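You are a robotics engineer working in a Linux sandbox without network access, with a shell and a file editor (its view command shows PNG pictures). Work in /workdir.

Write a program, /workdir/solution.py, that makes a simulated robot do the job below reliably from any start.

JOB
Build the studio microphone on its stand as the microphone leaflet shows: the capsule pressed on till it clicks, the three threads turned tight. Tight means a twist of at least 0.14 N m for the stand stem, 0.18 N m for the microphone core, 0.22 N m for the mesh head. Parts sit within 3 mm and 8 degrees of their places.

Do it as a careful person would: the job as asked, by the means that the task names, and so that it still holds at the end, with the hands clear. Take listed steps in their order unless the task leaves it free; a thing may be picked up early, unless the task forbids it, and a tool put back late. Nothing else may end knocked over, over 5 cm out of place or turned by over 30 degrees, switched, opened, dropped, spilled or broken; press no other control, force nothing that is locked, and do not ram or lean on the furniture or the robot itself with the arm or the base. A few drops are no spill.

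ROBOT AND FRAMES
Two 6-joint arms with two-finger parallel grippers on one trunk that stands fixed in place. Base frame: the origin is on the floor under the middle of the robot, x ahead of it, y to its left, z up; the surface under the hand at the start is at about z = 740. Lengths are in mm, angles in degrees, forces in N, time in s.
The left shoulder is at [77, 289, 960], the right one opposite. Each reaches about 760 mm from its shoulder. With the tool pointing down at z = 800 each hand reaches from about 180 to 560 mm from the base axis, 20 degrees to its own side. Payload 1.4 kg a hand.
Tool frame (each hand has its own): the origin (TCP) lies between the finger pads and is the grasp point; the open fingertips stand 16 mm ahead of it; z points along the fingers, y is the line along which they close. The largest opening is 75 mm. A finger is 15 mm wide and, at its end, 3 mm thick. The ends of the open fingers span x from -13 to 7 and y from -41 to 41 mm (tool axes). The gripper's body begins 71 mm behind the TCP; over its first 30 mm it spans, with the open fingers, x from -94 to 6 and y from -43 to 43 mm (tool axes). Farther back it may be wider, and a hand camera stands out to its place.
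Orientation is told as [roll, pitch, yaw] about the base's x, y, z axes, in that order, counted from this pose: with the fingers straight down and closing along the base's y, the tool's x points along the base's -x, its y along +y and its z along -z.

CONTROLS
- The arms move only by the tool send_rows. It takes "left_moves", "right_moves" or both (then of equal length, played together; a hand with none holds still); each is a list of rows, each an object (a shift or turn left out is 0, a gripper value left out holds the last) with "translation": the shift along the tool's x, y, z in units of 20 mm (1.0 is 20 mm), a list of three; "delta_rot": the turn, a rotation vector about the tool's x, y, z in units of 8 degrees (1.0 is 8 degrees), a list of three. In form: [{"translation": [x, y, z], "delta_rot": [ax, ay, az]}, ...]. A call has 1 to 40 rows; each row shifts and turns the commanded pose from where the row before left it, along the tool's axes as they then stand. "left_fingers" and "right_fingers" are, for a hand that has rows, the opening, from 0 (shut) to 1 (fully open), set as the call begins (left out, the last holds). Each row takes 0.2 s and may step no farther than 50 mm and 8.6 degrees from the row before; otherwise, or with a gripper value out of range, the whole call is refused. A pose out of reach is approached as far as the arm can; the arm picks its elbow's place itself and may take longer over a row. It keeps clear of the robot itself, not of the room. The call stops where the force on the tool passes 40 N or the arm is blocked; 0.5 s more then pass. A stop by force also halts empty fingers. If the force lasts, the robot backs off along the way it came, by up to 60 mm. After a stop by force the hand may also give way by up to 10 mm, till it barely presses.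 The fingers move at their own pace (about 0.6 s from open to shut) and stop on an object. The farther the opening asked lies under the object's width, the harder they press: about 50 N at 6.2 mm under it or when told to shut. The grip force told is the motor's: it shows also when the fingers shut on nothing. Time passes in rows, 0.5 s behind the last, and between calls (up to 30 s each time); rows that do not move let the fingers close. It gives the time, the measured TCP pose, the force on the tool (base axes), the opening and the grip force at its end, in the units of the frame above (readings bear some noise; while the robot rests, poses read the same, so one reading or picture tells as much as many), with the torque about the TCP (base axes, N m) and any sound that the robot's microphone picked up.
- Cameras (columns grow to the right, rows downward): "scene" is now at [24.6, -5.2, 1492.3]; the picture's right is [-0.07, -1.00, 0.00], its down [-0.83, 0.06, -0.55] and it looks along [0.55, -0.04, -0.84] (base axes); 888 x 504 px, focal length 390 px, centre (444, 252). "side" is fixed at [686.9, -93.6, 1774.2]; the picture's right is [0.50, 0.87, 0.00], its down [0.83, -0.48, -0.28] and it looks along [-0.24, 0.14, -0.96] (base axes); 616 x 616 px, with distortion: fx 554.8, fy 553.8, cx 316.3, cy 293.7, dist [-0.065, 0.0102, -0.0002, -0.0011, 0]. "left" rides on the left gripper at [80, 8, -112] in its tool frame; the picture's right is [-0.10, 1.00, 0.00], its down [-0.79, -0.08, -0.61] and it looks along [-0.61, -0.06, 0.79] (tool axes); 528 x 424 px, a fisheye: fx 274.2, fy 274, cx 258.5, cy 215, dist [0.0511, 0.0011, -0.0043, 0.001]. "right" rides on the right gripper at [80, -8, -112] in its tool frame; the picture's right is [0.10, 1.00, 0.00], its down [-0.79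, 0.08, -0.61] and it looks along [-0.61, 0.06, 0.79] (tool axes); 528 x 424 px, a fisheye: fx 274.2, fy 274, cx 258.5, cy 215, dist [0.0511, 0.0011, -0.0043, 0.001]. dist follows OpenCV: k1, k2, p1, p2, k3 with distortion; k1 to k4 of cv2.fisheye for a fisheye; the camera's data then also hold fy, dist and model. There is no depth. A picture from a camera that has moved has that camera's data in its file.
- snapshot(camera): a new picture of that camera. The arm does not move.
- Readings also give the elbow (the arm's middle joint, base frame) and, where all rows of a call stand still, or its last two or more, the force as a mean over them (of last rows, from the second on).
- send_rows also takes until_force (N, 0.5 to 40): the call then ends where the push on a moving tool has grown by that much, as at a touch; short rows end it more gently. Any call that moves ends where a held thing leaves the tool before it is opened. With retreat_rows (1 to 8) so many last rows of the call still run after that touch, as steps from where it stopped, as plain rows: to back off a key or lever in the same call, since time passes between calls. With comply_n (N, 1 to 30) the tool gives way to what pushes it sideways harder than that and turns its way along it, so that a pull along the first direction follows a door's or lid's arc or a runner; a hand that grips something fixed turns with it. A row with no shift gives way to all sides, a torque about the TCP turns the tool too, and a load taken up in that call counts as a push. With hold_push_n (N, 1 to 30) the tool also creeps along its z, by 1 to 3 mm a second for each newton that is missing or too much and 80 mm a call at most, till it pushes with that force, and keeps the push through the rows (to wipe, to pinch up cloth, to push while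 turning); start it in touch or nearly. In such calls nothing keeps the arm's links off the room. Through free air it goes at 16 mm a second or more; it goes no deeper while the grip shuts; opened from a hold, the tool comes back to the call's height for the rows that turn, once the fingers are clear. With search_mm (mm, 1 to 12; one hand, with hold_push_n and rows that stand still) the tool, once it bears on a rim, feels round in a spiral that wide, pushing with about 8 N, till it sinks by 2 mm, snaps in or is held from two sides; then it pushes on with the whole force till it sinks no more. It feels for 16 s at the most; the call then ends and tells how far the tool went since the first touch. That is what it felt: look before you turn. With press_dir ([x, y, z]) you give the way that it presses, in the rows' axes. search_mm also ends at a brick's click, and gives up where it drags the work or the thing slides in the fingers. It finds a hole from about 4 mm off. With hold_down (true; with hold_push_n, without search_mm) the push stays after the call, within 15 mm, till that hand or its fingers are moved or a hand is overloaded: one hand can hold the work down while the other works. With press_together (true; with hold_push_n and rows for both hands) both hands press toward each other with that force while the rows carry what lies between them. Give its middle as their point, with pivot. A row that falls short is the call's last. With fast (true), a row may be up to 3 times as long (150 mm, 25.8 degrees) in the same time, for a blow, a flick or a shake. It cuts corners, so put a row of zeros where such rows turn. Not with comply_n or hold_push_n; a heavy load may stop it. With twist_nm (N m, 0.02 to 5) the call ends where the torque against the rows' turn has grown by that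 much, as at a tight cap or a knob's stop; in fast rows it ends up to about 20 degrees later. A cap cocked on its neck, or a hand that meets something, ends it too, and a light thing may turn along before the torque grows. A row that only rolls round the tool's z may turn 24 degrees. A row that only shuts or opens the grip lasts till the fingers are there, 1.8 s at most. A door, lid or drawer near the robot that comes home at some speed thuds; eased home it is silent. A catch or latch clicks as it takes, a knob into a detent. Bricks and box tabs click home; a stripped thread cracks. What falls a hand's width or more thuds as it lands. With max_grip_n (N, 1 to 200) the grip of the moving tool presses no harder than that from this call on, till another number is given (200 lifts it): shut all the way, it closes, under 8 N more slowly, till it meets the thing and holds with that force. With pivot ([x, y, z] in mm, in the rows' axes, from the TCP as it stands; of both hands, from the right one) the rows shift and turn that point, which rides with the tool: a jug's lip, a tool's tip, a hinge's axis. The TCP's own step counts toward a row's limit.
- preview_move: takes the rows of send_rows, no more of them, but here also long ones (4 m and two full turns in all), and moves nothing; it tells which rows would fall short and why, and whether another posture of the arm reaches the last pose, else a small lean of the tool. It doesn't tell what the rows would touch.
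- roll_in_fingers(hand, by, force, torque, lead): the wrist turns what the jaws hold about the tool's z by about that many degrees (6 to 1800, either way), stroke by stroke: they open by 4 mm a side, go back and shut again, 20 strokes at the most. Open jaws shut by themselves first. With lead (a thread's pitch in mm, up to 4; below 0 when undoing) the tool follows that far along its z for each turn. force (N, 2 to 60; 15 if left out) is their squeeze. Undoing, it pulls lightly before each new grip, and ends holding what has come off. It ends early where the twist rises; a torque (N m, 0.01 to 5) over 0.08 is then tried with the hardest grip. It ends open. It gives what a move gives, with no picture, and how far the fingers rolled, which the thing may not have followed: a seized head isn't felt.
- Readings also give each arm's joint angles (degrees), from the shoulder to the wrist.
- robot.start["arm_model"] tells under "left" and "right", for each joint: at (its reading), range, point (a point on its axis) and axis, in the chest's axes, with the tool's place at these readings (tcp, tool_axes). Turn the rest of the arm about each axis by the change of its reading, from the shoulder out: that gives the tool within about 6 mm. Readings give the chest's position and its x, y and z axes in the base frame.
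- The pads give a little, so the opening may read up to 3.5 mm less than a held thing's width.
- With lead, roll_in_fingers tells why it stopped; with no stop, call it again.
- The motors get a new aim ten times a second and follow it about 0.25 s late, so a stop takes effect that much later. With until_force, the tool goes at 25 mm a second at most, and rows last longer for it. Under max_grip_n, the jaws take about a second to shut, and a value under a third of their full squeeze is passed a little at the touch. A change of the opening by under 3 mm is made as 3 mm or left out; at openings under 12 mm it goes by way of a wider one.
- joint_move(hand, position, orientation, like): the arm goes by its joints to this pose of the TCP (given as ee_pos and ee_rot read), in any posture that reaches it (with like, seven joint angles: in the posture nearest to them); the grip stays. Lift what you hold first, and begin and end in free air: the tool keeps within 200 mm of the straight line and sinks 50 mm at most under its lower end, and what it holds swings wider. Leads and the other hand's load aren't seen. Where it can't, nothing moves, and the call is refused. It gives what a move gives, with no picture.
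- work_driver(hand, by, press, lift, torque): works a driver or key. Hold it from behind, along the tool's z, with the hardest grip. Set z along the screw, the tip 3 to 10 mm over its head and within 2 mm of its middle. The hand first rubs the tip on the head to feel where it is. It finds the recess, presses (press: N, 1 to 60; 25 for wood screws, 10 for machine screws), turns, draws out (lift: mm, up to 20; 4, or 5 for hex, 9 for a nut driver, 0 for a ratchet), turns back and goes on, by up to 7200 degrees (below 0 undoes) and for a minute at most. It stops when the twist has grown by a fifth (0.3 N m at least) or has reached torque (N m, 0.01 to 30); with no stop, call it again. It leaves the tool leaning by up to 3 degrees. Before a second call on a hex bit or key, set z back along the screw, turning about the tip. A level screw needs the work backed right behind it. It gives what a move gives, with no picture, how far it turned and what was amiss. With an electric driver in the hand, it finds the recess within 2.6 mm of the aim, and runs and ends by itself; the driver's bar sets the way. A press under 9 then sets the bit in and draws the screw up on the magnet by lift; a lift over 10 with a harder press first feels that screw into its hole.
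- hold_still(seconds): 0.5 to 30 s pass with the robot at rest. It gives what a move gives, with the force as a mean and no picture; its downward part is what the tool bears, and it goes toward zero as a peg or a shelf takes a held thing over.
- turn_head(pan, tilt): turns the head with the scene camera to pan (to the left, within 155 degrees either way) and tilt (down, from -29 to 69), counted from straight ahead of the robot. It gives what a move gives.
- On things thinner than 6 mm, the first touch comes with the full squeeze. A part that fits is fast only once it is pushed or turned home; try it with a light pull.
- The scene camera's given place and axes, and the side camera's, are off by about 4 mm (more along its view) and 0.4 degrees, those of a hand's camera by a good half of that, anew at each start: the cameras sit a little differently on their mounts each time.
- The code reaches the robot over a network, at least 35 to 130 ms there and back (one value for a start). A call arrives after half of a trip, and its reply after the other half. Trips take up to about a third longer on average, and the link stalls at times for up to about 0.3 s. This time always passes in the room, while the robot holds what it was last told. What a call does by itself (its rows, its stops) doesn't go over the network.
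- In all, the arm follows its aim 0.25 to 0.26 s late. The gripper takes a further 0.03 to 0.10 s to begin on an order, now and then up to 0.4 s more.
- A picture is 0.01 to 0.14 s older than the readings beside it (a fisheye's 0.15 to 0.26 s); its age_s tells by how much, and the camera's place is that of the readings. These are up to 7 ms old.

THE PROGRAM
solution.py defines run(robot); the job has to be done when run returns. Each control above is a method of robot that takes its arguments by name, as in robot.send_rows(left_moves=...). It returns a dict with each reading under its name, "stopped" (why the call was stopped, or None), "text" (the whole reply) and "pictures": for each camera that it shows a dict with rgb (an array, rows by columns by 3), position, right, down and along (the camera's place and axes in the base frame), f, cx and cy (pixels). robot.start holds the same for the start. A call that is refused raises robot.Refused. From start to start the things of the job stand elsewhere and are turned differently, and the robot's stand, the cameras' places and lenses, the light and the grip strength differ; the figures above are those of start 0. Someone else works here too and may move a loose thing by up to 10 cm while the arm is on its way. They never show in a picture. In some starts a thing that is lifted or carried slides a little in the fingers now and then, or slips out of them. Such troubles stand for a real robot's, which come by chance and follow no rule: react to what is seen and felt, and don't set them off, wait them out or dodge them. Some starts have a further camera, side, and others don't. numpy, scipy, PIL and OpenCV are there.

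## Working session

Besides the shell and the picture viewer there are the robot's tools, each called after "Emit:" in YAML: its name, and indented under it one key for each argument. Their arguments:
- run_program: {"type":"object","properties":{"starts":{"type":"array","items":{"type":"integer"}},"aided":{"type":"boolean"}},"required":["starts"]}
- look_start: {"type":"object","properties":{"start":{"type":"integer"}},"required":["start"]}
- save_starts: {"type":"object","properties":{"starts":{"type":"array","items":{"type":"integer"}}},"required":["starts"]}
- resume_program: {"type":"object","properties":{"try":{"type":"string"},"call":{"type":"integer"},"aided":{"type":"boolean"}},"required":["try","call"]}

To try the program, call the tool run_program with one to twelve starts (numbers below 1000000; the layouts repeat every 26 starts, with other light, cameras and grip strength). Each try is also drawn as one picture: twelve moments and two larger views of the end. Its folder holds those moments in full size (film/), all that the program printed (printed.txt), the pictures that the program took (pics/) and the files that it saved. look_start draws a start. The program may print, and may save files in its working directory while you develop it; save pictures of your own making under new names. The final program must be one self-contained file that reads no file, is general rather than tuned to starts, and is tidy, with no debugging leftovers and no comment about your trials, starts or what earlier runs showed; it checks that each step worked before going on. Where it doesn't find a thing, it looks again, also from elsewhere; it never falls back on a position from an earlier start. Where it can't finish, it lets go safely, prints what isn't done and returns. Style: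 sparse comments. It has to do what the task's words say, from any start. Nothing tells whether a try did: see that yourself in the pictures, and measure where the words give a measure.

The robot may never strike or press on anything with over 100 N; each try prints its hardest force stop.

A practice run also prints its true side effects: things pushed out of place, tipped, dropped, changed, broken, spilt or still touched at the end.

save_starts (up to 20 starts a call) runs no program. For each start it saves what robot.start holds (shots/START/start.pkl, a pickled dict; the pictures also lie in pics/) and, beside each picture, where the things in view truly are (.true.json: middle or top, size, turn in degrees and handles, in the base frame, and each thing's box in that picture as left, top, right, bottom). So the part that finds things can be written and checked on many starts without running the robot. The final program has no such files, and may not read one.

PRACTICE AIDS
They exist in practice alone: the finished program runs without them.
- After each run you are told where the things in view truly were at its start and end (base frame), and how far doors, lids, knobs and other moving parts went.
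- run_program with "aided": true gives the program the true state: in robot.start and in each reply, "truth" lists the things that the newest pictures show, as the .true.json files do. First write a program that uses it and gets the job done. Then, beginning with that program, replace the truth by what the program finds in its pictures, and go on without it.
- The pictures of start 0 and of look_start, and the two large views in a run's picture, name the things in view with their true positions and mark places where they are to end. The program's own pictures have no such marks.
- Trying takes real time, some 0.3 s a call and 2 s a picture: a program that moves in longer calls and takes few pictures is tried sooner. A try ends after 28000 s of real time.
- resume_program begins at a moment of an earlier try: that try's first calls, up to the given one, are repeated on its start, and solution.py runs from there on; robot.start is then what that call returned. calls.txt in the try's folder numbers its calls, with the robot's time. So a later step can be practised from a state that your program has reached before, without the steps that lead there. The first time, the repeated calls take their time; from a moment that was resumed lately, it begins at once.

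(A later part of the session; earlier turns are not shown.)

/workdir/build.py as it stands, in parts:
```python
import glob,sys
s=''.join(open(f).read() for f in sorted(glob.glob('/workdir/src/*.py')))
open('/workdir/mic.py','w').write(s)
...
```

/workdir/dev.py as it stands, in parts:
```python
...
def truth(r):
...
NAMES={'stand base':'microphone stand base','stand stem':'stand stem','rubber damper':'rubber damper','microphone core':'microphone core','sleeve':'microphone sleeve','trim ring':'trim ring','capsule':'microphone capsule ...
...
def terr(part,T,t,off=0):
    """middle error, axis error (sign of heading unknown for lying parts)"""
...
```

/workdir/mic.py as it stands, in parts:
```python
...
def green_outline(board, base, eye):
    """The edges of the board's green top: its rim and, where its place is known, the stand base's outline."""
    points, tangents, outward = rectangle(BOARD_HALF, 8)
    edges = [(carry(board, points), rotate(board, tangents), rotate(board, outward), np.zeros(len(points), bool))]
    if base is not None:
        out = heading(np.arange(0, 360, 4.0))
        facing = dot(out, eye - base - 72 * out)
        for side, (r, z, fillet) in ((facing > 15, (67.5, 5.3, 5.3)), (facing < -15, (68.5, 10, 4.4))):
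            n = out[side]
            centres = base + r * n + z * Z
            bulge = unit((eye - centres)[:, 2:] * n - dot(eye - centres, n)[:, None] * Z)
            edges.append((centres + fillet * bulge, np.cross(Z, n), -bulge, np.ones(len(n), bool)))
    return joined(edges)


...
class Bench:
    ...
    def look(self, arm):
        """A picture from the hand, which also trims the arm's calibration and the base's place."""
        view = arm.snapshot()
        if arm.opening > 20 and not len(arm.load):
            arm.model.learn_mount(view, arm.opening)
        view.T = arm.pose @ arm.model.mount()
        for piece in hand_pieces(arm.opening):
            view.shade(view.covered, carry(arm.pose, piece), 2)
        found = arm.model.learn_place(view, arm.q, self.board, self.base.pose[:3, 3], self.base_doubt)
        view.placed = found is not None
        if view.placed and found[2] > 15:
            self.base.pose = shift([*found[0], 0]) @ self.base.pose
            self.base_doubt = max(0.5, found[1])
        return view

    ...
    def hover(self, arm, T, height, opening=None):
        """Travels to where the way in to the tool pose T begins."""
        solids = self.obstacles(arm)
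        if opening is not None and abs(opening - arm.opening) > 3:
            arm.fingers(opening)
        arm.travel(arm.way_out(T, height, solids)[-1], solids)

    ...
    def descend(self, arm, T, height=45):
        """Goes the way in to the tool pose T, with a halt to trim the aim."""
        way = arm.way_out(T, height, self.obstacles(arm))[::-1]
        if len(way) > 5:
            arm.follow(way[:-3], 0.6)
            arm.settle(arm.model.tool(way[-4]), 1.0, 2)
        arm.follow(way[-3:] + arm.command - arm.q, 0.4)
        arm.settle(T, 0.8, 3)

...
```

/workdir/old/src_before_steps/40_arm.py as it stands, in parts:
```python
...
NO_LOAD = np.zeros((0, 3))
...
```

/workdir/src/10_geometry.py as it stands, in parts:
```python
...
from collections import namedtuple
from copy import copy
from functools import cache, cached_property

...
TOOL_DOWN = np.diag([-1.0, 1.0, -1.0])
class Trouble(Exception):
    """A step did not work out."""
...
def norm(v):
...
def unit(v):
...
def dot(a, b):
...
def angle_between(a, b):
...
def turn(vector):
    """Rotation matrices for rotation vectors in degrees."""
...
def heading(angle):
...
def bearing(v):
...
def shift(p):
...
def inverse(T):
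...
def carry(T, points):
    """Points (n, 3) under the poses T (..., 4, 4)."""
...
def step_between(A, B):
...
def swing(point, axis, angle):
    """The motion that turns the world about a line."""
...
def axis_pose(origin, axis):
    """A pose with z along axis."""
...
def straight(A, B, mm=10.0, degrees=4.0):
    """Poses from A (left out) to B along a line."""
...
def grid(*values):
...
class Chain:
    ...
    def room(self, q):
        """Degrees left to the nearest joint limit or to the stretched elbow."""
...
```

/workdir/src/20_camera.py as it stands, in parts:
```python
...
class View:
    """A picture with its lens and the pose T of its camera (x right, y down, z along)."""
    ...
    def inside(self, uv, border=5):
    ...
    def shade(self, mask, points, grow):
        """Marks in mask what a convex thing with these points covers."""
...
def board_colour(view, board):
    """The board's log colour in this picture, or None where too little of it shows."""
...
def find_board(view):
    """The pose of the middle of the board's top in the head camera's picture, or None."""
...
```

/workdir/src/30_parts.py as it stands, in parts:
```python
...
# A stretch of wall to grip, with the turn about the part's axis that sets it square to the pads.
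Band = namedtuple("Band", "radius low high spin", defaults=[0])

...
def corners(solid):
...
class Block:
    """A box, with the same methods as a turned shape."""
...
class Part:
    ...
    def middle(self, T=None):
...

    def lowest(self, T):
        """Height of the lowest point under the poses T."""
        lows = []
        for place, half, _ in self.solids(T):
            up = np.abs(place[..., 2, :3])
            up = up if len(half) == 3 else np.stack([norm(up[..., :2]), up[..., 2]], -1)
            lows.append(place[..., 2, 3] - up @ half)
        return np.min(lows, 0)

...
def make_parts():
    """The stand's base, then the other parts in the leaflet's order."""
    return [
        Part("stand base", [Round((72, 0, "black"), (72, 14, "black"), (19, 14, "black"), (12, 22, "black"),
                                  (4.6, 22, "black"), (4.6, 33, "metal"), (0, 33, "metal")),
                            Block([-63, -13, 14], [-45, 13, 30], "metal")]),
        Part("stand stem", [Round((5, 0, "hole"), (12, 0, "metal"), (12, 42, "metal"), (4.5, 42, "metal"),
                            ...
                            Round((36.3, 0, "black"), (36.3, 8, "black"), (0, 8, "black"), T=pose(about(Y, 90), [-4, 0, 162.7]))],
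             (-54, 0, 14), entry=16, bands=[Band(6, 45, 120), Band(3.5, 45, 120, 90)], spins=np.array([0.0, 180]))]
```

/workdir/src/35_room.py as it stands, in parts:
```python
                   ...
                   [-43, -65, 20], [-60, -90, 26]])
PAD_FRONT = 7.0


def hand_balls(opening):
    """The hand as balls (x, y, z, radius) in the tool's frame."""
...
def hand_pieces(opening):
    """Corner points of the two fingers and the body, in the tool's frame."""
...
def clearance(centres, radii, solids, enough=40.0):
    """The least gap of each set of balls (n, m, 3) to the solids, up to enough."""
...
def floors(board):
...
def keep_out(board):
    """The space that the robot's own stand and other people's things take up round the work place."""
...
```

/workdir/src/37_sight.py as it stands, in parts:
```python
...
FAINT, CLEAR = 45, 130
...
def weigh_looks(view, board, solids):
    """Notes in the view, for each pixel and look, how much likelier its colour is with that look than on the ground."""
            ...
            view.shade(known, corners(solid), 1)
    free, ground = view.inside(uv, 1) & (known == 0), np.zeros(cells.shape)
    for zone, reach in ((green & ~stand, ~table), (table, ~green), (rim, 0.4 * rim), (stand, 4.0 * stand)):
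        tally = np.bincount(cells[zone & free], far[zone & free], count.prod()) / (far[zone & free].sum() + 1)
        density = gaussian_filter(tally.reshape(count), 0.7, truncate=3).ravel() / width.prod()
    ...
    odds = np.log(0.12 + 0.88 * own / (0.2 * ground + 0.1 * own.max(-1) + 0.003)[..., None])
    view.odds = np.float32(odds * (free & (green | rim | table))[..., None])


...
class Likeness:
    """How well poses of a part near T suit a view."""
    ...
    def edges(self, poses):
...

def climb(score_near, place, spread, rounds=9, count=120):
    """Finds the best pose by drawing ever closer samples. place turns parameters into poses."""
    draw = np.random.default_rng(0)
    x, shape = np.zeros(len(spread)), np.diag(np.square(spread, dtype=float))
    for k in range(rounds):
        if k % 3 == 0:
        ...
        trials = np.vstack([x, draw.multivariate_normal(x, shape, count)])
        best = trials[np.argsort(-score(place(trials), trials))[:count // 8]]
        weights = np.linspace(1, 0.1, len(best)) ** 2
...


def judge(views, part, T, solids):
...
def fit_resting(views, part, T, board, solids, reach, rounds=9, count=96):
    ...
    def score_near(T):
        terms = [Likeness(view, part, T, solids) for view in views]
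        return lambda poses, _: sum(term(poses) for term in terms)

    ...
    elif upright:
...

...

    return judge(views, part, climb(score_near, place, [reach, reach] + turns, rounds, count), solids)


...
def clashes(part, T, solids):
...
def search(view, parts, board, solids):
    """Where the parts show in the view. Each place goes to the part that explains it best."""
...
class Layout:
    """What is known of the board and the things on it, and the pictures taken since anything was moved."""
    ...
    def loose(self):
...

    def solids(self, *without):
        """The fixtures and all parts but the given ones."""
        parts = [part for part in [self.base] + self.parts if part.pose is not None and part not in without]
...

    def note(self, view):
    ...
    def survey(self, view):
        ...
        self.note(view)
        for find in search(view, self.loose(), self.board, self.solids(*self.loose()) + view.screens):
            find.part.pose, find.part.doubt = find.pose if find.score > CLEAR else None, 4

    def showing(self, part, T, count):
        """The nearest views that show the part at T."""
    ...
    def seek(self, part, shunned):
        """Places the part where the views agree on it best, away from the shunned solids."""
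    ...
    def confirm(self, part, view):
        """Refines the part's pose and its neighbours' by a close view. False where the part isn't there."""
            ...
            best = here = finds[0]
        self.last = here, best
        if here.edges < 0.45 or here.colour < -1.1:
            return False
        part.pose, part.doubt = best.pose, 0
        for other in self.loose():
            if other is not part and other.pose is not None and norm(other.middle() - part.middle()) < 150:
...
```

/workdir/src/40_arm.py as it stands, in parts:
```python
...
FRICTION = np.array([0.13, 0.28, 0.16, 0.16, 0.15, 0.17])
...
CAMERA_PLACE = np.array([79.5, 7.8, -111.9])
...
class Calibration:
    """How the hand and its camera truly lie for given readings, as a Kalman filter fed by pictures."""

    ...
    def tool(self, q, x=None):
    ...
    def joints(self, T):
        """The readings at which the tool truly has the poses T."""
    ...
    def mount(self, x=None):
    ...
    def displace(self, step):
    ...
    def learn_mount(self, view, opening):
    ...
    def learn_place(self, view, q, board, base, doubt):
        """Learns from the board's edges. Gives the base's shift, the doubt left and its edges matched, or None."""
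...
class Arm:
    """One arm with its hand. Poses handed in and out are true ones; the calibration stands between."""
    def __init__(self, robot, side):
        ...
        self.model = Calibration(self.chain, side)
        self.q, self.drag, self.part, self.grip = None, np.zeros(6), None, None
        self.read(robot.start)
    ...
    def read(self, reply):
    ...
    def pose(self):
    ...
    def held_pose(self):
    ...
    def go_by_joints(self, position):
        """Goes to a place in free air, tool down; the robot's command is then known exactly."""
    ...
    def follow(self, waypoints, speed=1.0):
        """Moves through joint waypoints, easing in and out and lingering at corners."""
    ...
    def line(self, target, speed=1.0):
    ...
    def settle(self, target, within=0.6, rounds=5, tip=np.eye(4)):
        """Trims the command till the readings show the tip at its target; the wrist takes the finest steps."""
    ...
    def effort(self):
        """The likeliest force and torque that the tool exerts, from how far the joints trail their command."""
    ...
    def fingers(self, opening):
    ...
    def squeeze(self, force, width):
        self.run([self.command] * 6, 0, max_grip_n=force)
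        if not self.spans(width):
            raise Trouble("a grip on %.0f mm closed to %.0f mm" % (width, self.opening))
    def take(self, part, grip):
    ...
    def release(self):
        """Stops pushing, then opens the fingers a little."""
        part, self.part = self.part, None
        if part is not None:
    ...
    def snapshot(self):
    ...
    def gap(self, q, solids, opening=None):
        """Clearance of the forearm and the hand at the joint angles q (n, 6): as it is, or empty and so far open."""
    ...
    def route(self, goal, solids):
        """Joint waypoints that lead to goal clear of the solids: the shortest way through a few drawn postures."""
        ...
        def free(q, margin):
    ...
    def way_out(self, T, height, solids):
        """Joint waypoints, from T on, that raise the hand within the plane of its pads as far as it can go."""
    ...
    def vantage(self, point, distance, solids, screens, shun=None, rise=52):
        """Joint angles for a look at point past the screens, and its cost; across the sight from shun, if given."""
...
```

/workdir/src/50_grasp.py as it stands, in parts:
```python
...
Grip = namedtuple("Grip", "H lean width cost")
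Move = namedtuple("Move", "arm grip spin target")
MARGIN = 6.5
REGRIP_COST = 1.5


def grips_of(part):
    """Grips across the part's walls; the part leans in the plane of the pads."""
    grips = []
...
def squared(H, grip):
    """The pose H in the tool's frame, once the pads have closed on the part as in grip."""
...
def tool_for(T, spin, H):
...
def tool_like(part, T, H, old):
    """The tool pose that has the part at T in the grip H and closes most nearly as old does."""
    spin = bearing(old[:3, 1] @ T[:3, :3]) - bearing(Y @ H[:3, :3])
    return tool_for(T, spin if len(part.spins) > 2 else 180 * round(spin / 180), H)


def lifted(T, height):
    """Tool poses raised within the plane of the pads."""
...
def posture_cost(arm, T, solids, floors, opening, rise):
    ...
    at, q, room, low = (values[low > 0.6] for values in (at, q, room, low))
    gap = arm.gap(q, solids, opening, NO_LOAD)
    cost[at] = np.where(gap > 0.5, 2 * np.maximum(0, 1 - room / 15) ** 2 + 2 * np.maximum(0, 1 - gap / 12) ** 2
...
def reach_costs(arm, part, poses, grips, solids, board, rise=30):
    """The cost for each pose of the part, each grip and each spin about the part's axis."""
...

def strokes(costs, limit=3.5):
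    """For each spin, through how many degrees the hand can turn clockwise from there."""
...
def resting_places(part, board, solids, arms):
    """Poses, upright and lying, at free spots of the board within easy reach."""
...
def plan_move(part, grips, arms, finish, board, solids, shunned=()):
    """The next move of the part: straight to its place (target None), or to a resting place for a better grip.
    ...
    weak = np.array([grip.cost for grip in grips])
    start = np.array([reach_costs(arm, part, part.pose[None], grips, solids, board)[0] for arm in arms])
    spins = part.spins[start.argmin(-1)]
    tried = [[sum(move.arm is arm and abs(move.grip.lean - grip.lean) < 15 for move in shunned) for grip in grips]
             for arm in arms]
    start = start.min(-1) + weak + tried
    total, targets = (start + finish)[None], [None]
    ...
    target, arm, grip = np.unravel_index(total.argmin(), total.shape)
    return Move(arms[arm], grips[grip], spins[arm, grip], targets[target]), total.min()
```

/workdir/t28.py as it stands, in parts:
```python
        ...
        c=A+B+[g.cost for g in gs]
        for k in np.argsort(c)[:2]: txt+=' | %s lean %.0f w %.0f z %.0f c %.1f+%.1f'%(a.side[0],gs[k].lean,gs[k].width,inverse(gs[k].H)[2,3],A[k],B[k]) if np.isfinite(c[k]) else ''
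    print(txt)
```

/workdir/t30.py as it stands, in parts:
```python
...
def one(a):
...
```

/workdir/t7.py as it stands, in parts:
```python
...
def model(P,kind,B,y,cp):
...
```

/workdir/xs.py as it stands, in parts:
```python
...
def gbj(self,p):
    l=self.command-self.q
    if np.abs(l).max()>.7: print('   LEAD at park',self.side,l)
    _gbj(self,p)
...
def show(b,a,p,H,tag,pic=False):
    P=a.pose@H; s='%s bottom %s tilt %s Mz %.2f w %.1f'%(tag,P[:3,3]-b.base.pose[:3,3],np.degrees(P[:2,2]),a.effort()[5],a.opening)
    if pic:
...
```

```bash
cd /workdir; python3 - <<'EOF'
def sub(f,a,b):
    s=open(f).read(); assert s.count(a)==1,(f,a,s.count(a)); open(f,'w').write(s.replace(a,b))
S='src/37_sight.py'
sub(S,'''    free, ground = view.inside(uv, 1) & (known == 0), np.zeros(cells.shape)
    for zone, reach in ((green & ~stand, ~table), (table, ~green), (rim, 0.4 * rim), (stand, 4.0 * stand)):
''','''    free, ground, rest = view.inside(uv, 1) & (known == 0), np.zeros(cells.shape), ~(green | rim | table)
    far[rest] = 1
    for zone, reach in ((green & ~stand, ~table), (table, ~green), (rim, 0.4 * rim), (stand, 4.0 * stand), (rest, rest)):
''')
sub(S,"odds * (free & (green | rim | table))[..., None]","odds * free[..., None]")
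sub(S,'''def climb(score_near, place, spread, rounds=9, count=120):
    """Finds the best pose by drawing ever closer samples. place turns parameters into poses."""
    draw = np.random.default_rng(0)
    x, shape = np.zeros(len(spread)), np.diag(np.square(spread, dtype=float))
''','''def climb(score_near, place, x, spread, rounds=9, count=120):
    """Finds the best pose by drawing ever closer samples round x. place turns parameters into poses."""
    draw, shape = np.random.default_rng(0), np.diag(np.square(spread, dtype=float))
''')
sub(S,"score(place(trials), trials)","score(place(trials))")
sub(S,"return lambda poses, _: sum(term(poses) for term in terms)","return lambda poses: sum(term(poses) for term in terms)")
sub(S,"climb(score_near, place, [reach, reach] + turns, rounds, count), solids)\n","""climb(score_near, place, np.zeros(4), [reach, reach] + turns, rounds, count), solids)


def fit_free(views, part, T, side, solids, spread, far):
    \"\"\"The pose near T that suits the views best.

    Its six parameters are shifts along and turns about side, the line across that, and the part's axis.
    spread is how much each of them is in doubt, and far holds other values of them that are worth a try.
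    \"\"\"
    axis = T[:3, 2]
    across = unit(np.cross(axis, side))
    frame = pose(np.c_[np.cross(across, axis), across, axis], part.middle(T))

    def place(x):
        return frame @ pose(turn(x[:, 3:]), x[:, :3]) @ inverse(frame) @ T

    def score_near(near):
        def score(poses):
            x = step_between(pose(), inverse(frame) @ poses @ inverse(T) @ frame)
            return sum(term(poses) for term in terms) - 2 * np.log1p((x / (spread + 1e-3)) ** 2).sum(-1)

        terms = [Likeness(view, part, near, solids) for view in views]
        return score

    starts, merit = [np.zeros(6)], score_near(T)(place(far))
    for _ in range(3):
        starts.append(far[merit.argmax()])
        merit[norm((far - starts[-1]) / [3, 3, 3, 8, 8, 8]) < 1] = -np.inf
    poses = [climb(score_near, place, x, np.minimum(spread, [1.2, 1.2, 1.2, 3, 3, 3])) for x in starts]
    return judge(views, part, max(poses, key=lambda found: score_near(found)(found)), solids)


def anchor(view, parts, solids, focus):
    \"\"\"Shifts the camera across its sight till the view suits the parts' edges near focus. Gives the shift.\"\"\"
    steps = np.c_[tuple(grid(*[np.arange(-4, 4.1, 0.2)] * 2))] @ axis_pose(focus, focus - view.eye)[:3, :2].T
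    score = -2 * np.log1p(dot(steps, steps) / 2)
    for part in parts:
        others = [solid for other in parts if other is not part for solid in other.solids()]
        score = score + Likeness(view, part, part.pose, solids + others, focus).edges(shift(-steps) @ part.pose)
    view.T = shift(steps[score.argmax()]) @ view.T
    return steps[score.argmax()]
""")
sub(S,"        self.last = here, best\n","")
sub(S,'''        for find in search(view, self.loose(), self.board, self.solids(*self.loose()) + view.screens):
            find.part.pose, find.part.doubt = find.pose if find.score > CLEAR else None, 4
''','''        for find in search(view, self.loose(), self.board, self.solids(*self.loose()) + view.screens):
            if find.score > CLEAR:
                find.part.pose, find.part.doubt = find.pose, 4
''')
sub(S,'''        part.pose, part.doubt = best.pose, 0
''','''        turned = part.either_way and dot(best.pose[:3, 2], part.pose[:3, 2]) < 0
        part.pose, part.doubt = part.flipped(best.pose) if turned else best.pose, 0
''')
sub(S,'''    def solids(self, *without):
        """The fixtures''','''    def stack(self):
        return [part for part in [self.base] + self.parts if part.fitted]

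    def seat(self, part, height=0.0):
        return self.base.pose @ part.seat @ shift(height * Z)

    def move_stack(self, motion):
        for part in self.stack():
            part.pose = motion @ part.pose

    def solids(self, *without):
        """The fixtures''')
P='src/30_parts.py'
sub(P,'''    def lowest(self, T):''','''    def flipped(self, T):
        return T @ swing(self.height / 2 * Z, X, 180)

    def lowest(self, T):''')
sub(P,'''             (-54, 0, 14), entry=16, bands=[Band(6, 45, 120), Band(3.5, 45, 120, 90)], spins=np.array([0.0, 180]))]''',
'''             (-54, 0, 14), entry=16, spins=np.zeros(1),
             bands=[Band(3.5 if spin % 180 else 6, 45, 120, spin) for spin in range(0, 360, 90)])]''')
sub(P,'''Block([-63, -13, 14], [-45, 13, 30], "metal")]),''','''Block([-63, -13, 14], [-45, 13, 30], "metal"), Block([-56.7, -5.7, 29.9], [-51.3, 5.7, 30], "hole")]),''')
sub(P,'Band = namedtuple("Band", "radius low high spin", defaults=[0])','Band = namedtuple("Band", "radius low high spin", defaults=[0])')
G='src/50_grasp.py'
sub(G,"gap = arm.gap(q, solids, opening, NO_LOAD)","gap = arm.gap(q, solids, opening)")
sub(G,'Move = namedtuple("Move", "arm grip spin target")\nMARGIN = 6.5\n','Move = namedtuple("Move", "arm grip start spin target")\n')
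sub(G,'''    spin = bearing(old[:3, 1] @ T[:3, :3]) - bearing(Y @ H[:3, :3])
    return tool_for(T, spin if len(part.spins) > 2 else 180 * round(spin / 180), H)
''','''    spin = bearing(old[:3, 1] @ T[:3, :3]) - bearing(Y @ H[:3, :3])
    return tool_for(T, spin * (len(part.spins) > 1), H)
''')
sub(G,'''def strokes(costs''','''def shuts_freely(part, T, grip, solids):
    """Whether the fingers can close on the part at T without meeting these solids."""
    balls = hand_balls(grip.width)
    return clearance(carry(tool_for(T, 0, grip.H), balls[:, :3])[None], balls[:, 3], solids)[0] > 0.5


def strokes(costs''')
sub(G,'''    start = np.array([reach_costs(arm, part, part.pose[None], grips, solids, board)[0] for arm in arms])
    spins = part.spins[start.argmin(-1)]
''','''    poses = np.array([part.pose] + [part.flipped(part.pose)] * part.either_way)
    picks = np.array([reach_costs(arm, part, poses, grips, solids, board) for arm in arms])
''')
sub(G,"start = start.min(-1) + weak + tried","start = picks.min((1, 3)) + weak + tried")
sub(G,'''    return Move(arms[arm], grips[grip], spins[arm, grip], targets[target]), total.min()''',
'''    way, spin = divmod(picks[arm, :, grip].argmin(), len(part.spins))
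    return Move(arms[arm], grips[grip], poses[way], part.spins[spin], targets[target])''')
sub('src/35_room.py','PAD_FRONT = 7.0\n','PAD_FRONT = 7.0\n# The room between each open pad and the part.\nMARGIN = 6.5\n')
EOF
cat > src/60_bench.py <<'EOF'


# ---------------------------------------------------------------- the bench

PARK = {"left": [280, 450, 1000], "right": [280, -450, 1000]}
# Spots of the board's frame that each hand looks at to search the bench. The first two serve for its calibration.
SWEEP = {"left": [(0, 170, 400), (0, 0, 300), (0, 400, 300), (190, 330, 300), (190, 80, 300), (-110, 200, 280)],
         "right": [(0, -170, 400), (0, 0, 300), (190, -200, 300), (-110, -150, 280)]}


class Bench:
    """The two arms at the layout: they look, find parts, pick them up and put them down."""

    def __init__(self, robot):
        self.robot, self.arms = robot, [Arm(robot, side) for side in PARK]
        self.layout, self.head, self.whites, self.failed = None, None, {}, []

    def other(self, arm):
        return self.arms[arm is self.arms[0]]

    def solids(self, *without):
        return self.layout.solids(*without) + keep_out(self.layout.board)

    def obstacles(self, arm):
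        return floors(self.layout.board) + self.solids() + self.other(arm).solids()

    def begin(self):
        for arm in self.arms:
            arm.go_by_joints(PARK[arm.side])
        for pan, tilt in ((0, 58), (8, 52), (-8, 64)):
            self.robot.turn_head(pan=pan, tilt=tilt)
            view = self.head_view()
            board = find_board(view)
            if board is not None:
                break
        else:
            raise Trouble("the work board is not to be seen")
        self.layout, self.head = Layout(board), view.T
        self.survey()
        self.sweep(2)
        for part in self.layout.loose():
            if part.pose is None:
                self.layout.seek(part, [])

    def head_view(self):
        return View(self.robot.snapshot(camera="scene")["pictures"]["scene"])

    def balance(self, view, camera):
        white = board_colour(view, self.layout.board)
        view.white = self.whites[camera] = self.whites.get(camera, view.log.mean()) if white is None else white

    def survey(self):
        for arm in self.arms:
            self.park(arm)
        view = self.head_view()
        view.T = self.head
        self.balance(view, "scene")
        self.layout.survey(view)

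    def sweep(self, count=None, rise=52):
        for arm in self.arms:
            for x, y, distance in SWEEP[arm.side][:count]:
                spot = carry(self.layout.board, [[x, y, 0]])[0]
                if self.face(arm, spot, distance, self.layout.solids(self.layout.base), rise=rise):
                    self.layout.note(self.look(arm))
            self.park(arm)

    def look(self, arm):
        """A picture from the hand, which also trims the arm's calibration and the base's place."""
        view, layout, base = arm.snapshot(), self.layout, self.layout.base
        if arm.opening > 20 and arm.part is None:
            arm.model.learn_mount(view, arm.opening)
        view.T, view.screens = arm.pose @ arm.model.mount(), self.other(arm).solids()
        for hand in self.arms:
            for piece in hand_pieces(hand.opening):
                view.shade(view.covered, carry(hand.pose, piece), 2)
        hands = view.covered.copy()
        load = [] if arm.part is None else arm.part.solids(arm.held_pose)
        for solid in layout.solids(base) + base.solids()[1:] + view.screens + load:
            view.shade(view.covered, corners(solid), 4)
        found = arm.model.learn_place(view, arm.q, layout.board, base.pose[:3, 3], base.doubt)
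        if found is not None and found[2] > 15:
            layout.move_stack(shift([*found[0], 0]))
            base.doubt = max(0.5, found[1])
        self.balance(view, arm.side)
        view.covered = hands
        return view

    def travel(self, arm, goal):
        arm.follow(arm.route(goal, self.obstacles(arm)))

    def face(self, arm, point, distance, screens, shun=None, rise=52):
        """Brings the hand's camera to where it sees the point. False where there is no such place."""
        goal = arm.vantage(point, distance, self.obstacles(arm), screens, shun, rise)[0]
        if goal is not None:
            self.travel(arm, goal)
        return goal is not None

    def park(self, arm):
        goal = arm.chain.joints(pose(TOOL_DOWN, PARK[arm.side]))
        if np.abs(arm.q - goal).max() > 3:
            self.travel(arm, goal)
            arm.go_by_joints(PARK[arm.side])

    def hover(self, arm, T, height):
        """Travels to where the way in to the tool pose T begins."""
        self.park(self.other(arm))
        self.travel(arm, arm.way_out(T, height, self.obstacles(arm))[-1])

    def rise(self, arm, height=45):
        arm.follow(arm.way_out(arm.pose, height, self.obstacles(arm)), 0.5)

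    def descend(self, arm, T, height=45):
        """Goes the way in to the tool pose T, with a halt to trim the aim."""
        way = arm.way_out(T, height, self.obstacles(arm))[::-1]
        if len(way) > 5:
            arm.follow(way[:-3], 0.6)
            arm.settle(arm.model.tool(way[-4]), 1.0, 2)
        arm.follow(way[-3:] + arm.command - arm.q, 0.4)
        arm.settle(T, 0.8, 3)

    def close_view(self, part, shun=None):
        """A picture of the part's believed place from the hand that gets the best one."""
        point, screens = part.middle(), self.layout.solids(part)
        distance, solids = max(210, 2 * part.height), floors(self.layout.board) + self.solids()
        arm = min(self.arms, key=lambda arm: arm.vantage(point, distance, solids, screens, shun)[1]
                  + norm(point - arm.chain.root) / 150)
        self.park(self.other(arm))
        if not self.face(arm, point, distance, screens, shun):
            raise Trouble("no hand gets a look at the %s" % part.name)
        return self.look(arm)

    def find(self, part):
        """Makes sure of a loose part's pose by a close look, searching ever wider for it."""
        shunned = []
        for attempt in range(5):
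            if part.pose is None:
                self.survey()
            if part.pose is None or clashes(part, part.pose, shunned):
                self.sweep(rise=(52, 70, 35)[attempt % 3])
                self.layout.seek(part, shunned)
            if part.pose is not None:
                if self.layout.confirm(part, self.close_view(part)):
                    return
                shunned, part.pose = part.solids() + shunned * (attempt % 3 < 2), None
        raise Trouble("the %s is not to be found" % part.name)

    def pick(self, part, move):
        """Picks the part up as planned. False where a last look shows it elsewhere."""
        arm, part.pose = move.arm, move.start
        T = tool_for(part.pose, move.spin, move.grip.H)
        arm.fingers(move.grip.width + 2 * MARGIN)
        self.hover(arm, T, 45)
        if not self.layout.confirm(part, self.look(arm)):
            part.pose = None
            self.find(part)
            return False
        if norm(part.middle() - part.middle(move.start)) > 3 or angle_between(part.pose[:3, 2], move.start[:3, 2]) > 6:
            return False
        self.failed.append(move)
        self.descend(arm, tool_like(part, part.pose, move.grip.H, T))
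        self.layout.views = []
        arm.take(part, move.grip)
        self.rise(arm)
        self.failed.pop()
        return True

    def put_down(self, arm, targets):
        """Lays or stands the held part at the handiest of these poses."""
        part = arm.part
        costs = reach_costs(arm, part, targets, [arm.grip], self.solids(), self.layout.board)[:, 0]
        if not np.isfinite(costs.min()):
            raise Trouble("there is no place to put the %s down" % part.name)
        target, spin = divmod(costs.argmin(), len(part.spins))
        T = tool_for(targets[target], part.spins[spin], arm.grip.H)
        self.hover(arm, T, 40)
        self.look(arm)
        self.descend(arm, lifted(T, -0.5), 40)
        arm.release()
        part.pose, part.doubt = targets[target], 2
        self.rise(arm)

    def fetch(self, part, finish):
        """Gets the part into a grip that finish, a cost for arms and grips, allows. Gives the arm."""
        self.find(part)
        for _ in range(8):
            move = plan_move(part, grips_of(part), self.arms, finish, self.layout.board, self.solids(part), self.failed)
            if self.pick(part, move):
                if move.target is None:
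                    return move.arm
                self.put_down(move.arm, move.target[None])
                self.find(part)
        raise Trouble("the %s could not be picked up" % part.name)
EOF
cat > src/70_steps.py <<'EOF'


# ---------------------------------------------------------------- assembly

# The twist (N m, as reckoned from the wrist's give) at which a thread is tight with some to spare.
TIGHT = 0.38
# Where to aim, off the seen axis, on each try to enter a part.
PECKS = np.vstack([np.zeros((2, 3)), 1.3 * heading(np.arange(0, 360, 90.0))])


def combinations(*values):
    return np.c_[tuple(grid(*values))].astype(float)


# How a part may have slid between the pads, and how it may have stuck on the stand.
SLIPS = combinations(np.arange(-12, 13, 1.5), [0], np.arange(-12, 13, 1.5), [0], np.arange(-24, 25, 4), [0])
TILTS = np.arange(-16, 17, 4)


class Assembly(Bench):
    """The steps of the leaflet."""

    def seat_costs(self, part, grips, height, rise):
        """For each arm, grip and spin, how awkward it is to hold the part at this height over its seat."""
        layout, T = self.layout, self.layout.seat(part, height)
        below = [solid for other in layout.stack() if other is not part for solid in other.solids()]
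        costs = np.array([reach_costs(arm, part, T[None], grips, self.solids(part), layout.board, rise)[0] for arm in self.arms])
        return costs + np.array([[0 if shuts_freely(part, T, grip, below) else np.inf] for grip in grips])

    def entry_costs(self, part, grips):
        unseen = np.array([[3 * (not -5 < grip.lean < 65 and part is not self.layout.shield)] for grip in grips])
        return self.seat_costs(part, grips, part.play, part.over + 10 - part.play) + unseen

    def offset(self, part, T):
        """How far the part at T is off its seat's axis, how high over the seat, and how much it tilts."""
        T = inverse(self.layout.seat(part)) @ T
        return norm(T[:2, 3]), T[2, 3], angle_between(T[:3, 2], Z)

    def attend(self, arm, part, height):
        """Brings the other hand's camera to where it sees the joint from the side."""
        helper, layout = self.other(arm), self.layout
        screens = layout.solids(*layout.stack()) + arm.solids()
        helper.fingers(70)
        self.face(helper, layout.seat(part, height)[:3, 3], 170, screens, carry(arm.pose, [CAMERA_PLACE])[0], 25)

    def watch(self, hands, part, T):
        """Pictures from these hands, each lined up on the edges where the part at T enters."""
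        layout, views = self.layout, [self.look(hand) for hand in hands]
        below = [other for other in layout.stack() if other is not part]
        for hand, view in zip(hands, views):
            hand.model.displace(anchor(view, below, part.solids(T), layout.seat(part, part.entry)[:3, 3]))
            weigh_looks(view, layout.board, [])
        return views, [solid for other in below for solid in other.solids()]

    def gauge(self, arm):
        """Sees how the held part stands to the stack, and corrects the grip by that."""
        part = arm.part
        views, below = self.watch([arm, self.other(arm)], part, arm.held_pose)
        spread = np.array([2, 1, 2, 0.7, 3, 0.7 * (part is self.layout.shield)])
        side = np.cross(arm.pose[:3, 1], arm.held_pose[:3, 2])
        find = fit_free(views, part, arm.pose @ squared(arm.grip.H, arm.grip).H, side, below, spread, SLIPS)
        if find.edges < 0.35:
            raise Trouble("the %s doesn't show in the hand as it should" % part.name)
        H = inverse(arm.pose) @ find.pose
        arm.grip = squared(H, arm.grip)._replace(H=H)
        return find.pose

    def inspect(self, arm, part):
        """Sees how the part sits on the stand. Gives its height over the seat and its tilt."""
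        self.attend(arm, part, part.height / 2)
        views, below = self.watch([arm, self.other(arm)], part, part.pose)
        far = combinations([0], [0], np.arange(-1, part.over + 3), TILTS, TILTS, [0])
        find = fit_free(views, part, self.layout.seat(part), X, below, np.array([0.7, 0.7, 3, 2, 2, 0]), far)
        if find.edges < 0.35 or find.colour < -1:
            part.pose, part.fitted = None, False
            raise Trouble("the %s is not on the stand" % part.name)
        part.pose = find.pose
        return self.offset(part, find.pose)[1:]

    def line_up(self, arm, aim):
        """Brings the held part to the pose aim, by sight."""
        for _ in range(4):
            seen = self.gauge(arm)
            T = tool_like(arm.part, aim, arm.grip.H, arm.pose)
            way = arm.model.joints(straight(arm.pose, T))
            if arm.chain.room(way).min() < 0.5 or arm.gap(way, self.obstacles(arm), arm.opening).min() < 0:
                raise Trouble("the %s can't be lined up in this grip" % arm.part.name)
            if norm(seen[:3, 3] - aim[:3, 3]) > 4:
                arm.follow(way + arm.command - arm.q, 0.4)
            arm.settle(T, 0.5, tip=arm.grip.H)
            if norm(seen[:3, 3] - aim[:3, 3]) < 2.5:
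                break

    def lower(self, arm, aside, force):
        """Lets the held part down till it rests, or bears this force."""
        part, lead, push = arm.part, arm.command - arm.q - arm.drag, 0.0
        height = self.offset(part, arm.held_pose)[1]
        while height > part.play + 0.5 and push <= force:
            step = 3 if height > part.entry - 6 else 7
            aim = shift(aside) @ self.layout.seat(part, max(height - step, part.play - 1.2))
            q = arm.model.joints(tool_like(part, aim, arm.grip.H, arm.pose))
            arm.follow([q + lead + np.clip(q - arm.q, -FRICTION, FRICTION) + arm.lean(q, -push * Z)], 0.3)
            last, height = height, self.offset(part, arm.held_pose)[1]
            push = push + 1.5 if last - height < 0.8 else max(0, push - 0.75)

    def leave(self, arm):
        """Lets go of the part on the stand."""
        part = arm.part
        part.pose, part.fitted, part.doubt = self.layout.seat(part, part.play), True, 0
        arm.release()
        self.rise(arm, 50)

    def put_on(self, part):
        """Fetches the part and sets it on the stand. Gives the arm, which then hovers over it."""
        layout = self.layout
        arm = self.fetch(part, self.entry_costs(part, grips_of(part)).min(-1))
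        spin = part.spins[self.entry_costs(part, [arm.grip])[self.arms.index(arm), 0].argmin()]
        self.hover(arm, tool_for(layout.seat(part, part.over + 8), spin, arm.grip.H), 10)
        self.attend(arm, part, part.entry)
        for aside in PECKS:
            self.line_up(arm, shift(aside) @ layout.seat(part, part.entry + 4))
            self.lower(arm, aside, 1.5 if part.height < 15 else 4.5)
            off, height, tilt = self.offset(part, self.gauge(arm))
            if height < max(part.play + 1.5, part.entry - 4) and off < 2.5:
                self.leave(arm)
                return arm
            arm.line(lifted(arm.pose, part.entry + 6 - height), 0.3)
        raise Trouble("the %s doesn't enter" % part.name)

    def regrips(self, part, height):
        """Upright grips on the part as it sits on the stand, and their costs for each arm and spin."""
        grips = [grip for grip in grips_of(part) if -5 < grip.lean < 65]
        costs = self.seat_costs(part, grips, height, 0) + np.array([[grip.cost] for grip in grips])
        if not np.isfinite(costs.min()):
            raise Trouble("no hand reaches the %s on the stand" % part.name)
        return grips, costs

    def reach(self, arm, part, grip, T):
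        """Brings the open fingers round the part on the stand."""
        arm.fingers(grip.width + 2 * MARGIN)
        self.hover(arm, T, 60)
        self.watch([arm], part, part.pose)
        self.descend(arm, T, 60)

    def stroke(self, arm, way):
        """Turns along the joint angles way, pressing lightly, till it is tight. Gives how many of them it passed."""
        at, twist = 0, 0
        while at < len(way) - 1 and twist < TIGHT:
            last, at = at, min(len(way) - 1, at + (3 if twist < 0.2 else 1))
            arm.run([q + arm.lean(q, -3 * Z) for q in way[last + 1:at + 1]])
            twist = -arm.effort()[5]
        return at, twist >= TIGHT

    def screw(self, arm, part):
        """Turns the part, grip by grip, till it is tight twice running, and checks that it is down."""
        grips, costs = self.regrips(part, 2)
        spans = strokes(costs)
        costs = 300 / (spans + 1) + np.array([[grip.cost + abs(grip.lean - 10) / 25] for grip in grips])
        hand, index, spin = np.unravel_index(costs.argmin(), costs.shape)
        arm, grip = self.arms[hand], grips[index]
        tools = tool_for(self.layout.seat(part, 2), part.spins[spin] - np.arange(5, spans[hand, index, spin] - 4, 5), grip.H)
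        if len(tools) < 6:
            raise Trouble("no hand has room to turn the %s" % part.name)
        at, turned, tight = len(tools) // 2, 0, 0
        self.reach(arm, part, grip, tools[at])
        while tight < 2 and turned < 1700:
            way = arm.model.joints(tools)
            arm.follow(way[at::-1])
            arm.settle(tools[0], 1, 1)
            arm.squeeze(min(45, 1100 / grip.width), grip.width)
            at, stopped = self.stroke(arm, way)
            arm.release()
            turned, tight = turned + 5 * at, stopped * (1 + tight * (at < 9))
        self.rise(arm, 60)
        height, tilt = self.inspect(arm, part)
        if tight < 2 or height > 2.2 or tilt > 5:
            raise Trouble("the %s is not screwed down tight" % part.name)

    def press(self, arm, part):
        """Presses the part down, harder each time, till it clicks."""
        grips, costs = self.regrips(part, part.play)
        tools = tool_for(self.layout.seat(part, part.play), part.spins, np.array([grip.H for grip in grips])[:, None])
        for hand, index, spin in np.argwhere(np.isfinite(costs)):
            arm = self.arms[hand]
            q = arm.model.joints(tools[index, spin])
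            lead = arm.lean(q, -36 * Z)
            costs[hand, index, spin] += norm(lead) / 10 + max(0, 5 - arm.chain.room(q + lead))
        hand, index, spin = np.unravel_index(costs.argmin(), costs.shape)
        arm, clicked = self.arms[hand], False
        self.reach(arm, part, grips[index], tools[index, spin])
        arm.squeeze(45, grips[index].width)
        rest, ramp = arm.q, np.interp(np.arange(1, 24), [0, 10, 13, 21], [0, 1, 1, 0])
        for force in (22, 28, 33):
            with suppress(Trouble):
                arm.run(rest + np.outer(ramp, arm.lean(rest, -force * Z)))
            clicked = any(sound in str(arm.reply.get("heard")) for sound in ("snap", "click"))
            if clicked or arm.reply["stopped"]:
                break
        arm.release()
        self.rise(arm, 50)
        height, tilt = self.inspect(arm, part)
        if not clicked and height > 0.6:
            raise Trouble("the %s didn't click" % part.name)

    def seat_down(self, arm, part):
        """Sees that a loose-fitting part is down. Where it is cocked, the pads square it and it slides on."""
        for attempt in range(5):
            height, tilt = self.inspect(arm, part)
            if height < 2 and tilt < 5:
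                return
            height = max(0, self.offset(part, shift(part.middle() - part.height / 2 * Z))[1])
            grips, costs = self.regrips(part, height)
            lean = bearing(part.pose[:3, 2] @ self.layout.seat(part)[:3, :3]) + 45 * (attempt > 1) * attempt
            costs = costs + 3 * np.cos(np.radians(part.spins - lean)) ** 2
            hand, index, spin = np.unravel_index(costs.argmin(), costs.shape)
            arm, T = self.arms[hand], self.layout.seat(part, height)
            self.reach(arm, part, grips[index], tool_for(T, part.spins[spin], grips[index].H))
            part.pose, part.fitted = T, False
            arm.take(part, grips[index])
            self.lower(arm, np.zeros(3), 1.5 * (1 + attempt))
            self.leave(arm)
        raise Trouble("the %s doesn't go down" % part.name)

    def let_go(self, arm):
        """Leaves a held part on the stand if it has entered, and else on the board; then clears the hand."""
        part, layout = arm.part, self.layout
        if part is not None and arm.opening > 1.5:
            arm.grip = arm.grip._replace(width=arm.opening)
            off, height, _ = self.offset(part, arm.held_pose)
            if off < 4 and height < part.entry - 2:
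                return self.leave(arm)
            self.rise(arm, 30)
            return self.put_down(arm, resting_places(part, layout.board, self.solids(), [arm]))
        if arm.shut:
            arm.release()
        self.rise(arm, 50)

    def withdraw(self):
        for arm in self.arms:
            if np.abs(arm.q - arm.chain.joints(pose(TOOL_DOWN, PARK[arm.side]))).max() > 3 or arm.part is not None:
                with suppress(Trouble):
                    self.let_go(arm)
        for arm in self.arms:
            self.park(arm)

    def fit(self, part, finish):
        """One step of the leaflet, with several tries."""
        self.failed = []
        for _ in range(4):
            try:
                finish(self.arms[0] if part.fitted else self.put_on(part), part)
                part.pose = self.layout.seat(part)
                return
            except Trouble as trouble:
                print("Trying again:", trouble)
                self.withdraw()
        raise Trouble("the %s could not be fitted" % part.name)

    def build(self, done):
        self.begin()
        steps = self.screw, self.seat_down, self.screw, self.seat_down, self.seat_down, self.press, self.screw, self.seat_down
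        for part, finish in zip(self.layout.parts, steps):
            if done:
                self.survey()
            self.fit(part, finish)
            done.append(part.name)


def run(robot):
    job, done = Assembly(robot), []
    try:
        job.build(done)
    except (Trouble, robot.Refused) as trouble:
        print("Not done: %s. Still to fit: %s." % (trouble, ", ".join(p.name for p in make_parts()[1 + len(done):])))
    else:
        print("The microphone is built.")
    if job.layout is not None:
        with suppress(Trouble, robot.Refused):
            job.withdraw()
EOF
python3 - <<'EOF'
def sub(f,a,b):
    s=open(f).read(); assert s.count(a)==1,(f,a,s.count(a)); open(f,'w').write(s.replace(a,b))
import os; os.chdir('/workdir')
sub('src/10_geometry.py','from copy import copy\n','from contextlib import suppress\nfrom copy import copy\n')
A='src/40_arm.py'
sub(A,'self.part, self.grip = None, np.zeros(6), None, None','self.shut, self.part, self.grip = None, np.zeros(6), False, None, None')
sub(A,'''        self.run([self.command] * 6, 0, max_grip_n=force)
''','''        self.shut = True
        self.run([self.command] * 6, 0, max_grip_n=force)
''')
sub(A,'part, self.part = self.part, None','part, self.part, self.shut = self.part, None, False')
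sub('src/50_grasp.py','def grips_of(part):','@cache\ndef grips_of(part):')
EOF
python3 build.py; python3 -c "import mic"; sed -n 1,60p t36.py | head -30; sed -n 1,30p t30.py
```

```text
from t34 import *
G=pickle.load(open('gt.pkl','rb'))
def perr(p,T,g):
    a=angle_between(T[:3,2],g[:3,2]); return norm(p.middle(T)-p.middle(g)),(min(a,180-a) if p.either_way else a)
def cands(a):
    i,mode=a; d=D[i]; V=views_of(d); parts=make_parts(); board=d['board']; S=statics(board,parts); out=[]
    for j,v in enumerate(V):
        what=d['log'][j].get('what','head')
        if mode=='head' and j or mode=='survey' and what not in('survey','head'): continue
        v.range=1300 if j==0 else 520 if what=='survey' else 330
        t=time.time(); weigh_looks(v,board,v.white,S)
        for p in parts[1:-1]:
            if mode=='close' and what!=p.name: continue
            g=G.get((i,j,p.name)); p.pose=None; C=candidates(v,p,board,S)
            r=dict(s=d['s'],i=i,j=j,what=what,name=p.name,eye=v.eye,C=[f[1:] for f in C],g=None)
            if g is not None:
                r['dist']=norm(p.middle(g)-v.eye); r['E']=[perr(p,f.pose,g) for f in C]
                f=fit_resting([v],p,g,board,S,.8,6,64) if dot(unit(p.middle(g)-v.eye),v.T[:3,2])>.3 else None
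                r['g']=None if f is None else f[1:]; r['ge']=None if f is None else perr(p,f.pose,g)
            out.append(r)
        if out: out[-1]['t']=time.time()-t
    return out
fmt=lambda f:'sc %.0f e %.2f c %.2f seen %.2f'%tuple(f[1:5])
if __name__=='__main__':
    mode=sys.argv[1]
    with mp.Pool(2) as P: R=sum(P.map(cands,[(i,mode) for i in range(len(D))],1),[])
    pickle.dump(R,open('det_%s.pkl'%mode,'wb')); n=bad=0
    P={p.name:p for p in make_parts()}
    for key,grp in itertools.groupby(R,lambda r:(r['i'],r['j'])):
        grp=list(grp); chosen=[]
import os
os.environ['OMP_NUM_THREADS']=os.environ['OPENBLAS_NUM_THREADS']='1'
from data import *
import multiprocessing as mp
cv2.setNumThreads(1)
D=load()
def statics(board,parts):
    base=parts[0]; base.pose=board@shift([10,0,0]); sh=parts[-1]; sh.pose=board@shift(HOLDER+[0,0,1])
    return fixtures(board)[:2]+base.solids()+sh.solids()
def prep(d,l):
    parts=make_parts()
    if l['cam']=='scene': v=View(l['pic']); board=find_board(v)
    else:
        v=view(l); board=d['board']
        for piece in hand_pieces(l['opening']): v.shade(v.covered,carry(l['tool'],piece),2)
    S=statics(board,parts); weigh_looks(v,board,S)
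    return v,board,parts,S
def one(a):
    i,j=a; d=D[i]; l=d['log'][j]; v,board,parts,S=prep(d,l)
    t=time.time(); F=search(v,parts[1:-1],board,S); out=[]
    for p in parts[1:-1]:
        tr=l['truth'][NAMES[p.name]]; c=np.array(tr['centre'])+d['off']; f=[f for f in F if f.part is p]
        vis=bool(v.inside(v.pixels(c[None]),12)[0] and dot(unit(c-v.eye),v.T[:3,2])>.3)
        r=dict(s=d['s'],i=i,j=j,name=p.name,what=l.get('what','head'),vis=vis,dist=norm(c-v.eye),f=None,t=time.time()-t)
        if f:
            f=f[0]; e,a=terr(p,f.pose,tr,d['off']); r.update(f=tuple(f[2:]),e=e,a=a,pose=f.pose)
        out.append(r)
    return out
def show(r):
    print('s%d/%d'%(r['s'],r['j']),r['what'][:8],'|',r['name'],'d%.0f'%r['dist'],*(['missing'] if r['f'] is None else [r['e'],'%.0f'%r['a'],'sc %.0f col %.2f edge %.2f seen %.2f halo %.2f'%r['f'][:5]]))
```

```bash
cd /workdir; df -h . | tail -1; cat > devrun.py <<'EOF'
from dev import *
import mic, traceback, os
class Spy:
    def __init__(s,robot):
        s.r=robot; s.start=robot.start; s.Refused=robot.Refused; s.tr=truth(robot.start); s.calls=0; s.t=0; s.pic=None; s.npic=0; s.seen={}
    def __getattr__(s,k):
        f=getattr(s.r,k)
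        def call(**kw):
            r=f(**kw); s.calls+=1; s.t=r.get('time',s.t); t=truth(r)
            for n,x in t.items():
                if n in s.tr and n in NAMES.values() and norm(np.array(x['centre'])-s.tr[n]['centre'])>12 and not any(NAMES[p]==n for p in TOUCHED): log('   MOVED',n,s.tr[n]['centre'],x['centre'])
                s.seen[n]=s.calls
            s.tr.update(t)
            if k=='snapshot': s.pic=r['pictures'][kw['camera']]
            if r.get('heard') or r.get('stopped'): log('   !!',r.get('heard'),r.get('stopped'))
            return r
        return call
R=None; TOUCHED=set(); T0=time.time(); DUMP=[]; J=None
def log(*a):
    with open('log.txt','a') as f: print('%4d %4.0f'%(R.calls,R.t),*a,file=f)
def tshow(p,rel=True):
    t=R.tr.get(NAMES[p.name]); b=R.tr.get(NAMES['stand base'])
    if not t or not b: return ''
    c=np.array(t['centre'],float)
    if rel: c=c-[*b['centre'][:2],752]-p.seat[:3,3]-[0,0,p.height/2]
    return 'TRUE%s %s y%.0f t%.0f'%('' if R.seen.get(NAMES[p.name],0)>=R.calls-2 else '(old)',c,t['yaw'],t['tilt'])
def bshow(p,T):
    S=J.layout.seat(p); return '%s tilt %s'%(p.middle(T)-p.middle(S),np.degrees(T[:2,2]))
def wrap(cls,name,before=None,after=None):
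    f=getattr(cls,name)
    def g(*a,**k):
        if before: before(*a,**k)
        r=f(*a,**k)
        if after: after(r,*a,**k)
        return r
    setattr(cls,name,g)
def off():
    b=R.tr.get(NAMES['stand base']); return J.layout.base.pose[:3,3]-[*b['centre'][:2],752] if b else 0
def perr_(p):
    t=R.tr.get(NAMES[p.name])
    if p.pose is None: return 'None'
    if not t: return '%s ax %s'%(p.middle(),p.pose[:3,2])
    d,e=terr(p,p.pose,t,off()); return 'err %s %.0fdeg'%(d,e)
wrap(Layout,'survey',after=lambda r,L,v:log('survey',*['%s:%s'%(p.name.split()[-1],perr_(p)) for p in L.loose() if p.pose is None or (R.tr and norm(terr(p,p.pose,R.tr[NAMES[p.name]],off())[0])>8)]))
wrap(Layout,'seek',after=lambda r,L,p,s:log('seek',p.name,perr_(p)))
wrap(Layout,'confirm',after=lambda r,L,p,v:log('confirm',p.name,r,perr_(p),tshow(p,False)))
wrap(mic,'plan_move',after=lambda m,p,*a:log('plan',p.name,m.arm.side,'lean %.0f w %.0f'%(m.grip.lean,m.grip.width),m.grip.H[:3,3],'cost %.1f spin %.0f'%(m.grip.cost,m.spin),None if m.target is None else (m.target[:3,3],m.target[:3,2])))
wrap(Arm,'take',before=lambda a,p,g:TOUCHED.add(p.name),after=lambda r,a,p,g:log('took',p.name,'w %.1f'%a.opening,'lean %.1f'%a.grip.lean,a.grip.H[:3,3],'F',a.reply[a.side+'_gripper_force']))
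def _look(v,b,a): v.raw=R.pic; v.T0=v.T.copy(); v.side=a.side
wrap(Bench,'look',after=_look)
wrap(mic,'anchor',after=lambda r,v,*a:setattr(v,'anch',r))
def _free(f,views,p,T,side,solids,spread,far):
    log('  fit',p.name,'prior',bshow(p,T),'->',bshow(p,f.pose),'e %.2f c %.2f'%(f.edges,f.colour),'anch',*[getattr(v,'anch',None) for v in views],tshow(p))
    if SAVE:
        DUMP.append(dict(call=R.calls,name=p.name,T=T,side=side,spread=spread,found=f.pose,held=p.held,truth=dict(R.tr),base=J.layout.base.pose,board=J.layout.board,stack={q.name:q.pose for q in J.layout.stack()},
            views=[dict(raw={k:x for k,x in v.raw.items()},T0=v.T0,T=v.T,covered=np.packbits(v.covered>0),white=v.white,side=v.side) for v in views]))
wrap(mic,'fit_free',after=_free)
wrap(Assembly,'lower',before=lambda j,a,*k:log(' lower from',bshow(a.part,a.held_pose)),after=lambda r,j,a,*k:log(' lowered',bshow(a.part,a.held_pose),'effort',a.effort()))
wrap(Assembly,'stroke',after=lambda r,j,a,w:log('  stroke',a.side,5*r[0],r[1],'M %.2f w %.1f'%(-a.effort()[5],a.opening)))
wrap(Assembly,'reach',before=lambda j,a,p,g,T:log(' reach',a.side,p.name,'lean %.0f'%g.lean,g.H[:3,3],g.width))
wrap(Assembly,'withdraw',before=lambda j:log('withdraw',traceback.format_exc(limit=-3).replace('\n',' | ')[-420:] if sys.exc_info()[0] else ''))
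def _fit(r,j,p,f): log('DONE',p.name,tshow(p),'real %.0f'%(time.time()-T0))
wrap(Assembly,'fit',after=_fit)
def _init(r,j,robot):
    global J; J=j
wrap(Assembly,'__init__',after=_init)
def _gbj(a,p):
    l=a.command-a.q
    if np.abs(l).max()>1: log('   LEAD at park',a.side,l)
wrap(Arm,'go_by_joints',before=_gbj)
SAVE=True
def run(robot,upto=None):
    global R; R=Spy(robot)
    try: mic.run(R)
    except Exception: log(traceback.format_exc()); print(traceback.format_exc()[-700:])
    finally:
        if SAVE: pickle.dump(DUMP,open('dump.pkl','wb'))
        print('calls',R.calls,'sim %.0f real %.0f'%(R.t,time.time()-T0))
EOF
cat > solution.py <<'EOF'
import sys
sys.path.insert(0,'/workdir')
from devrun import run
EOF
cp solution.py devsol.py; python3 -c "import solution"
```

```text
/dev/vda        252G  2.6G   79G   4% /
```

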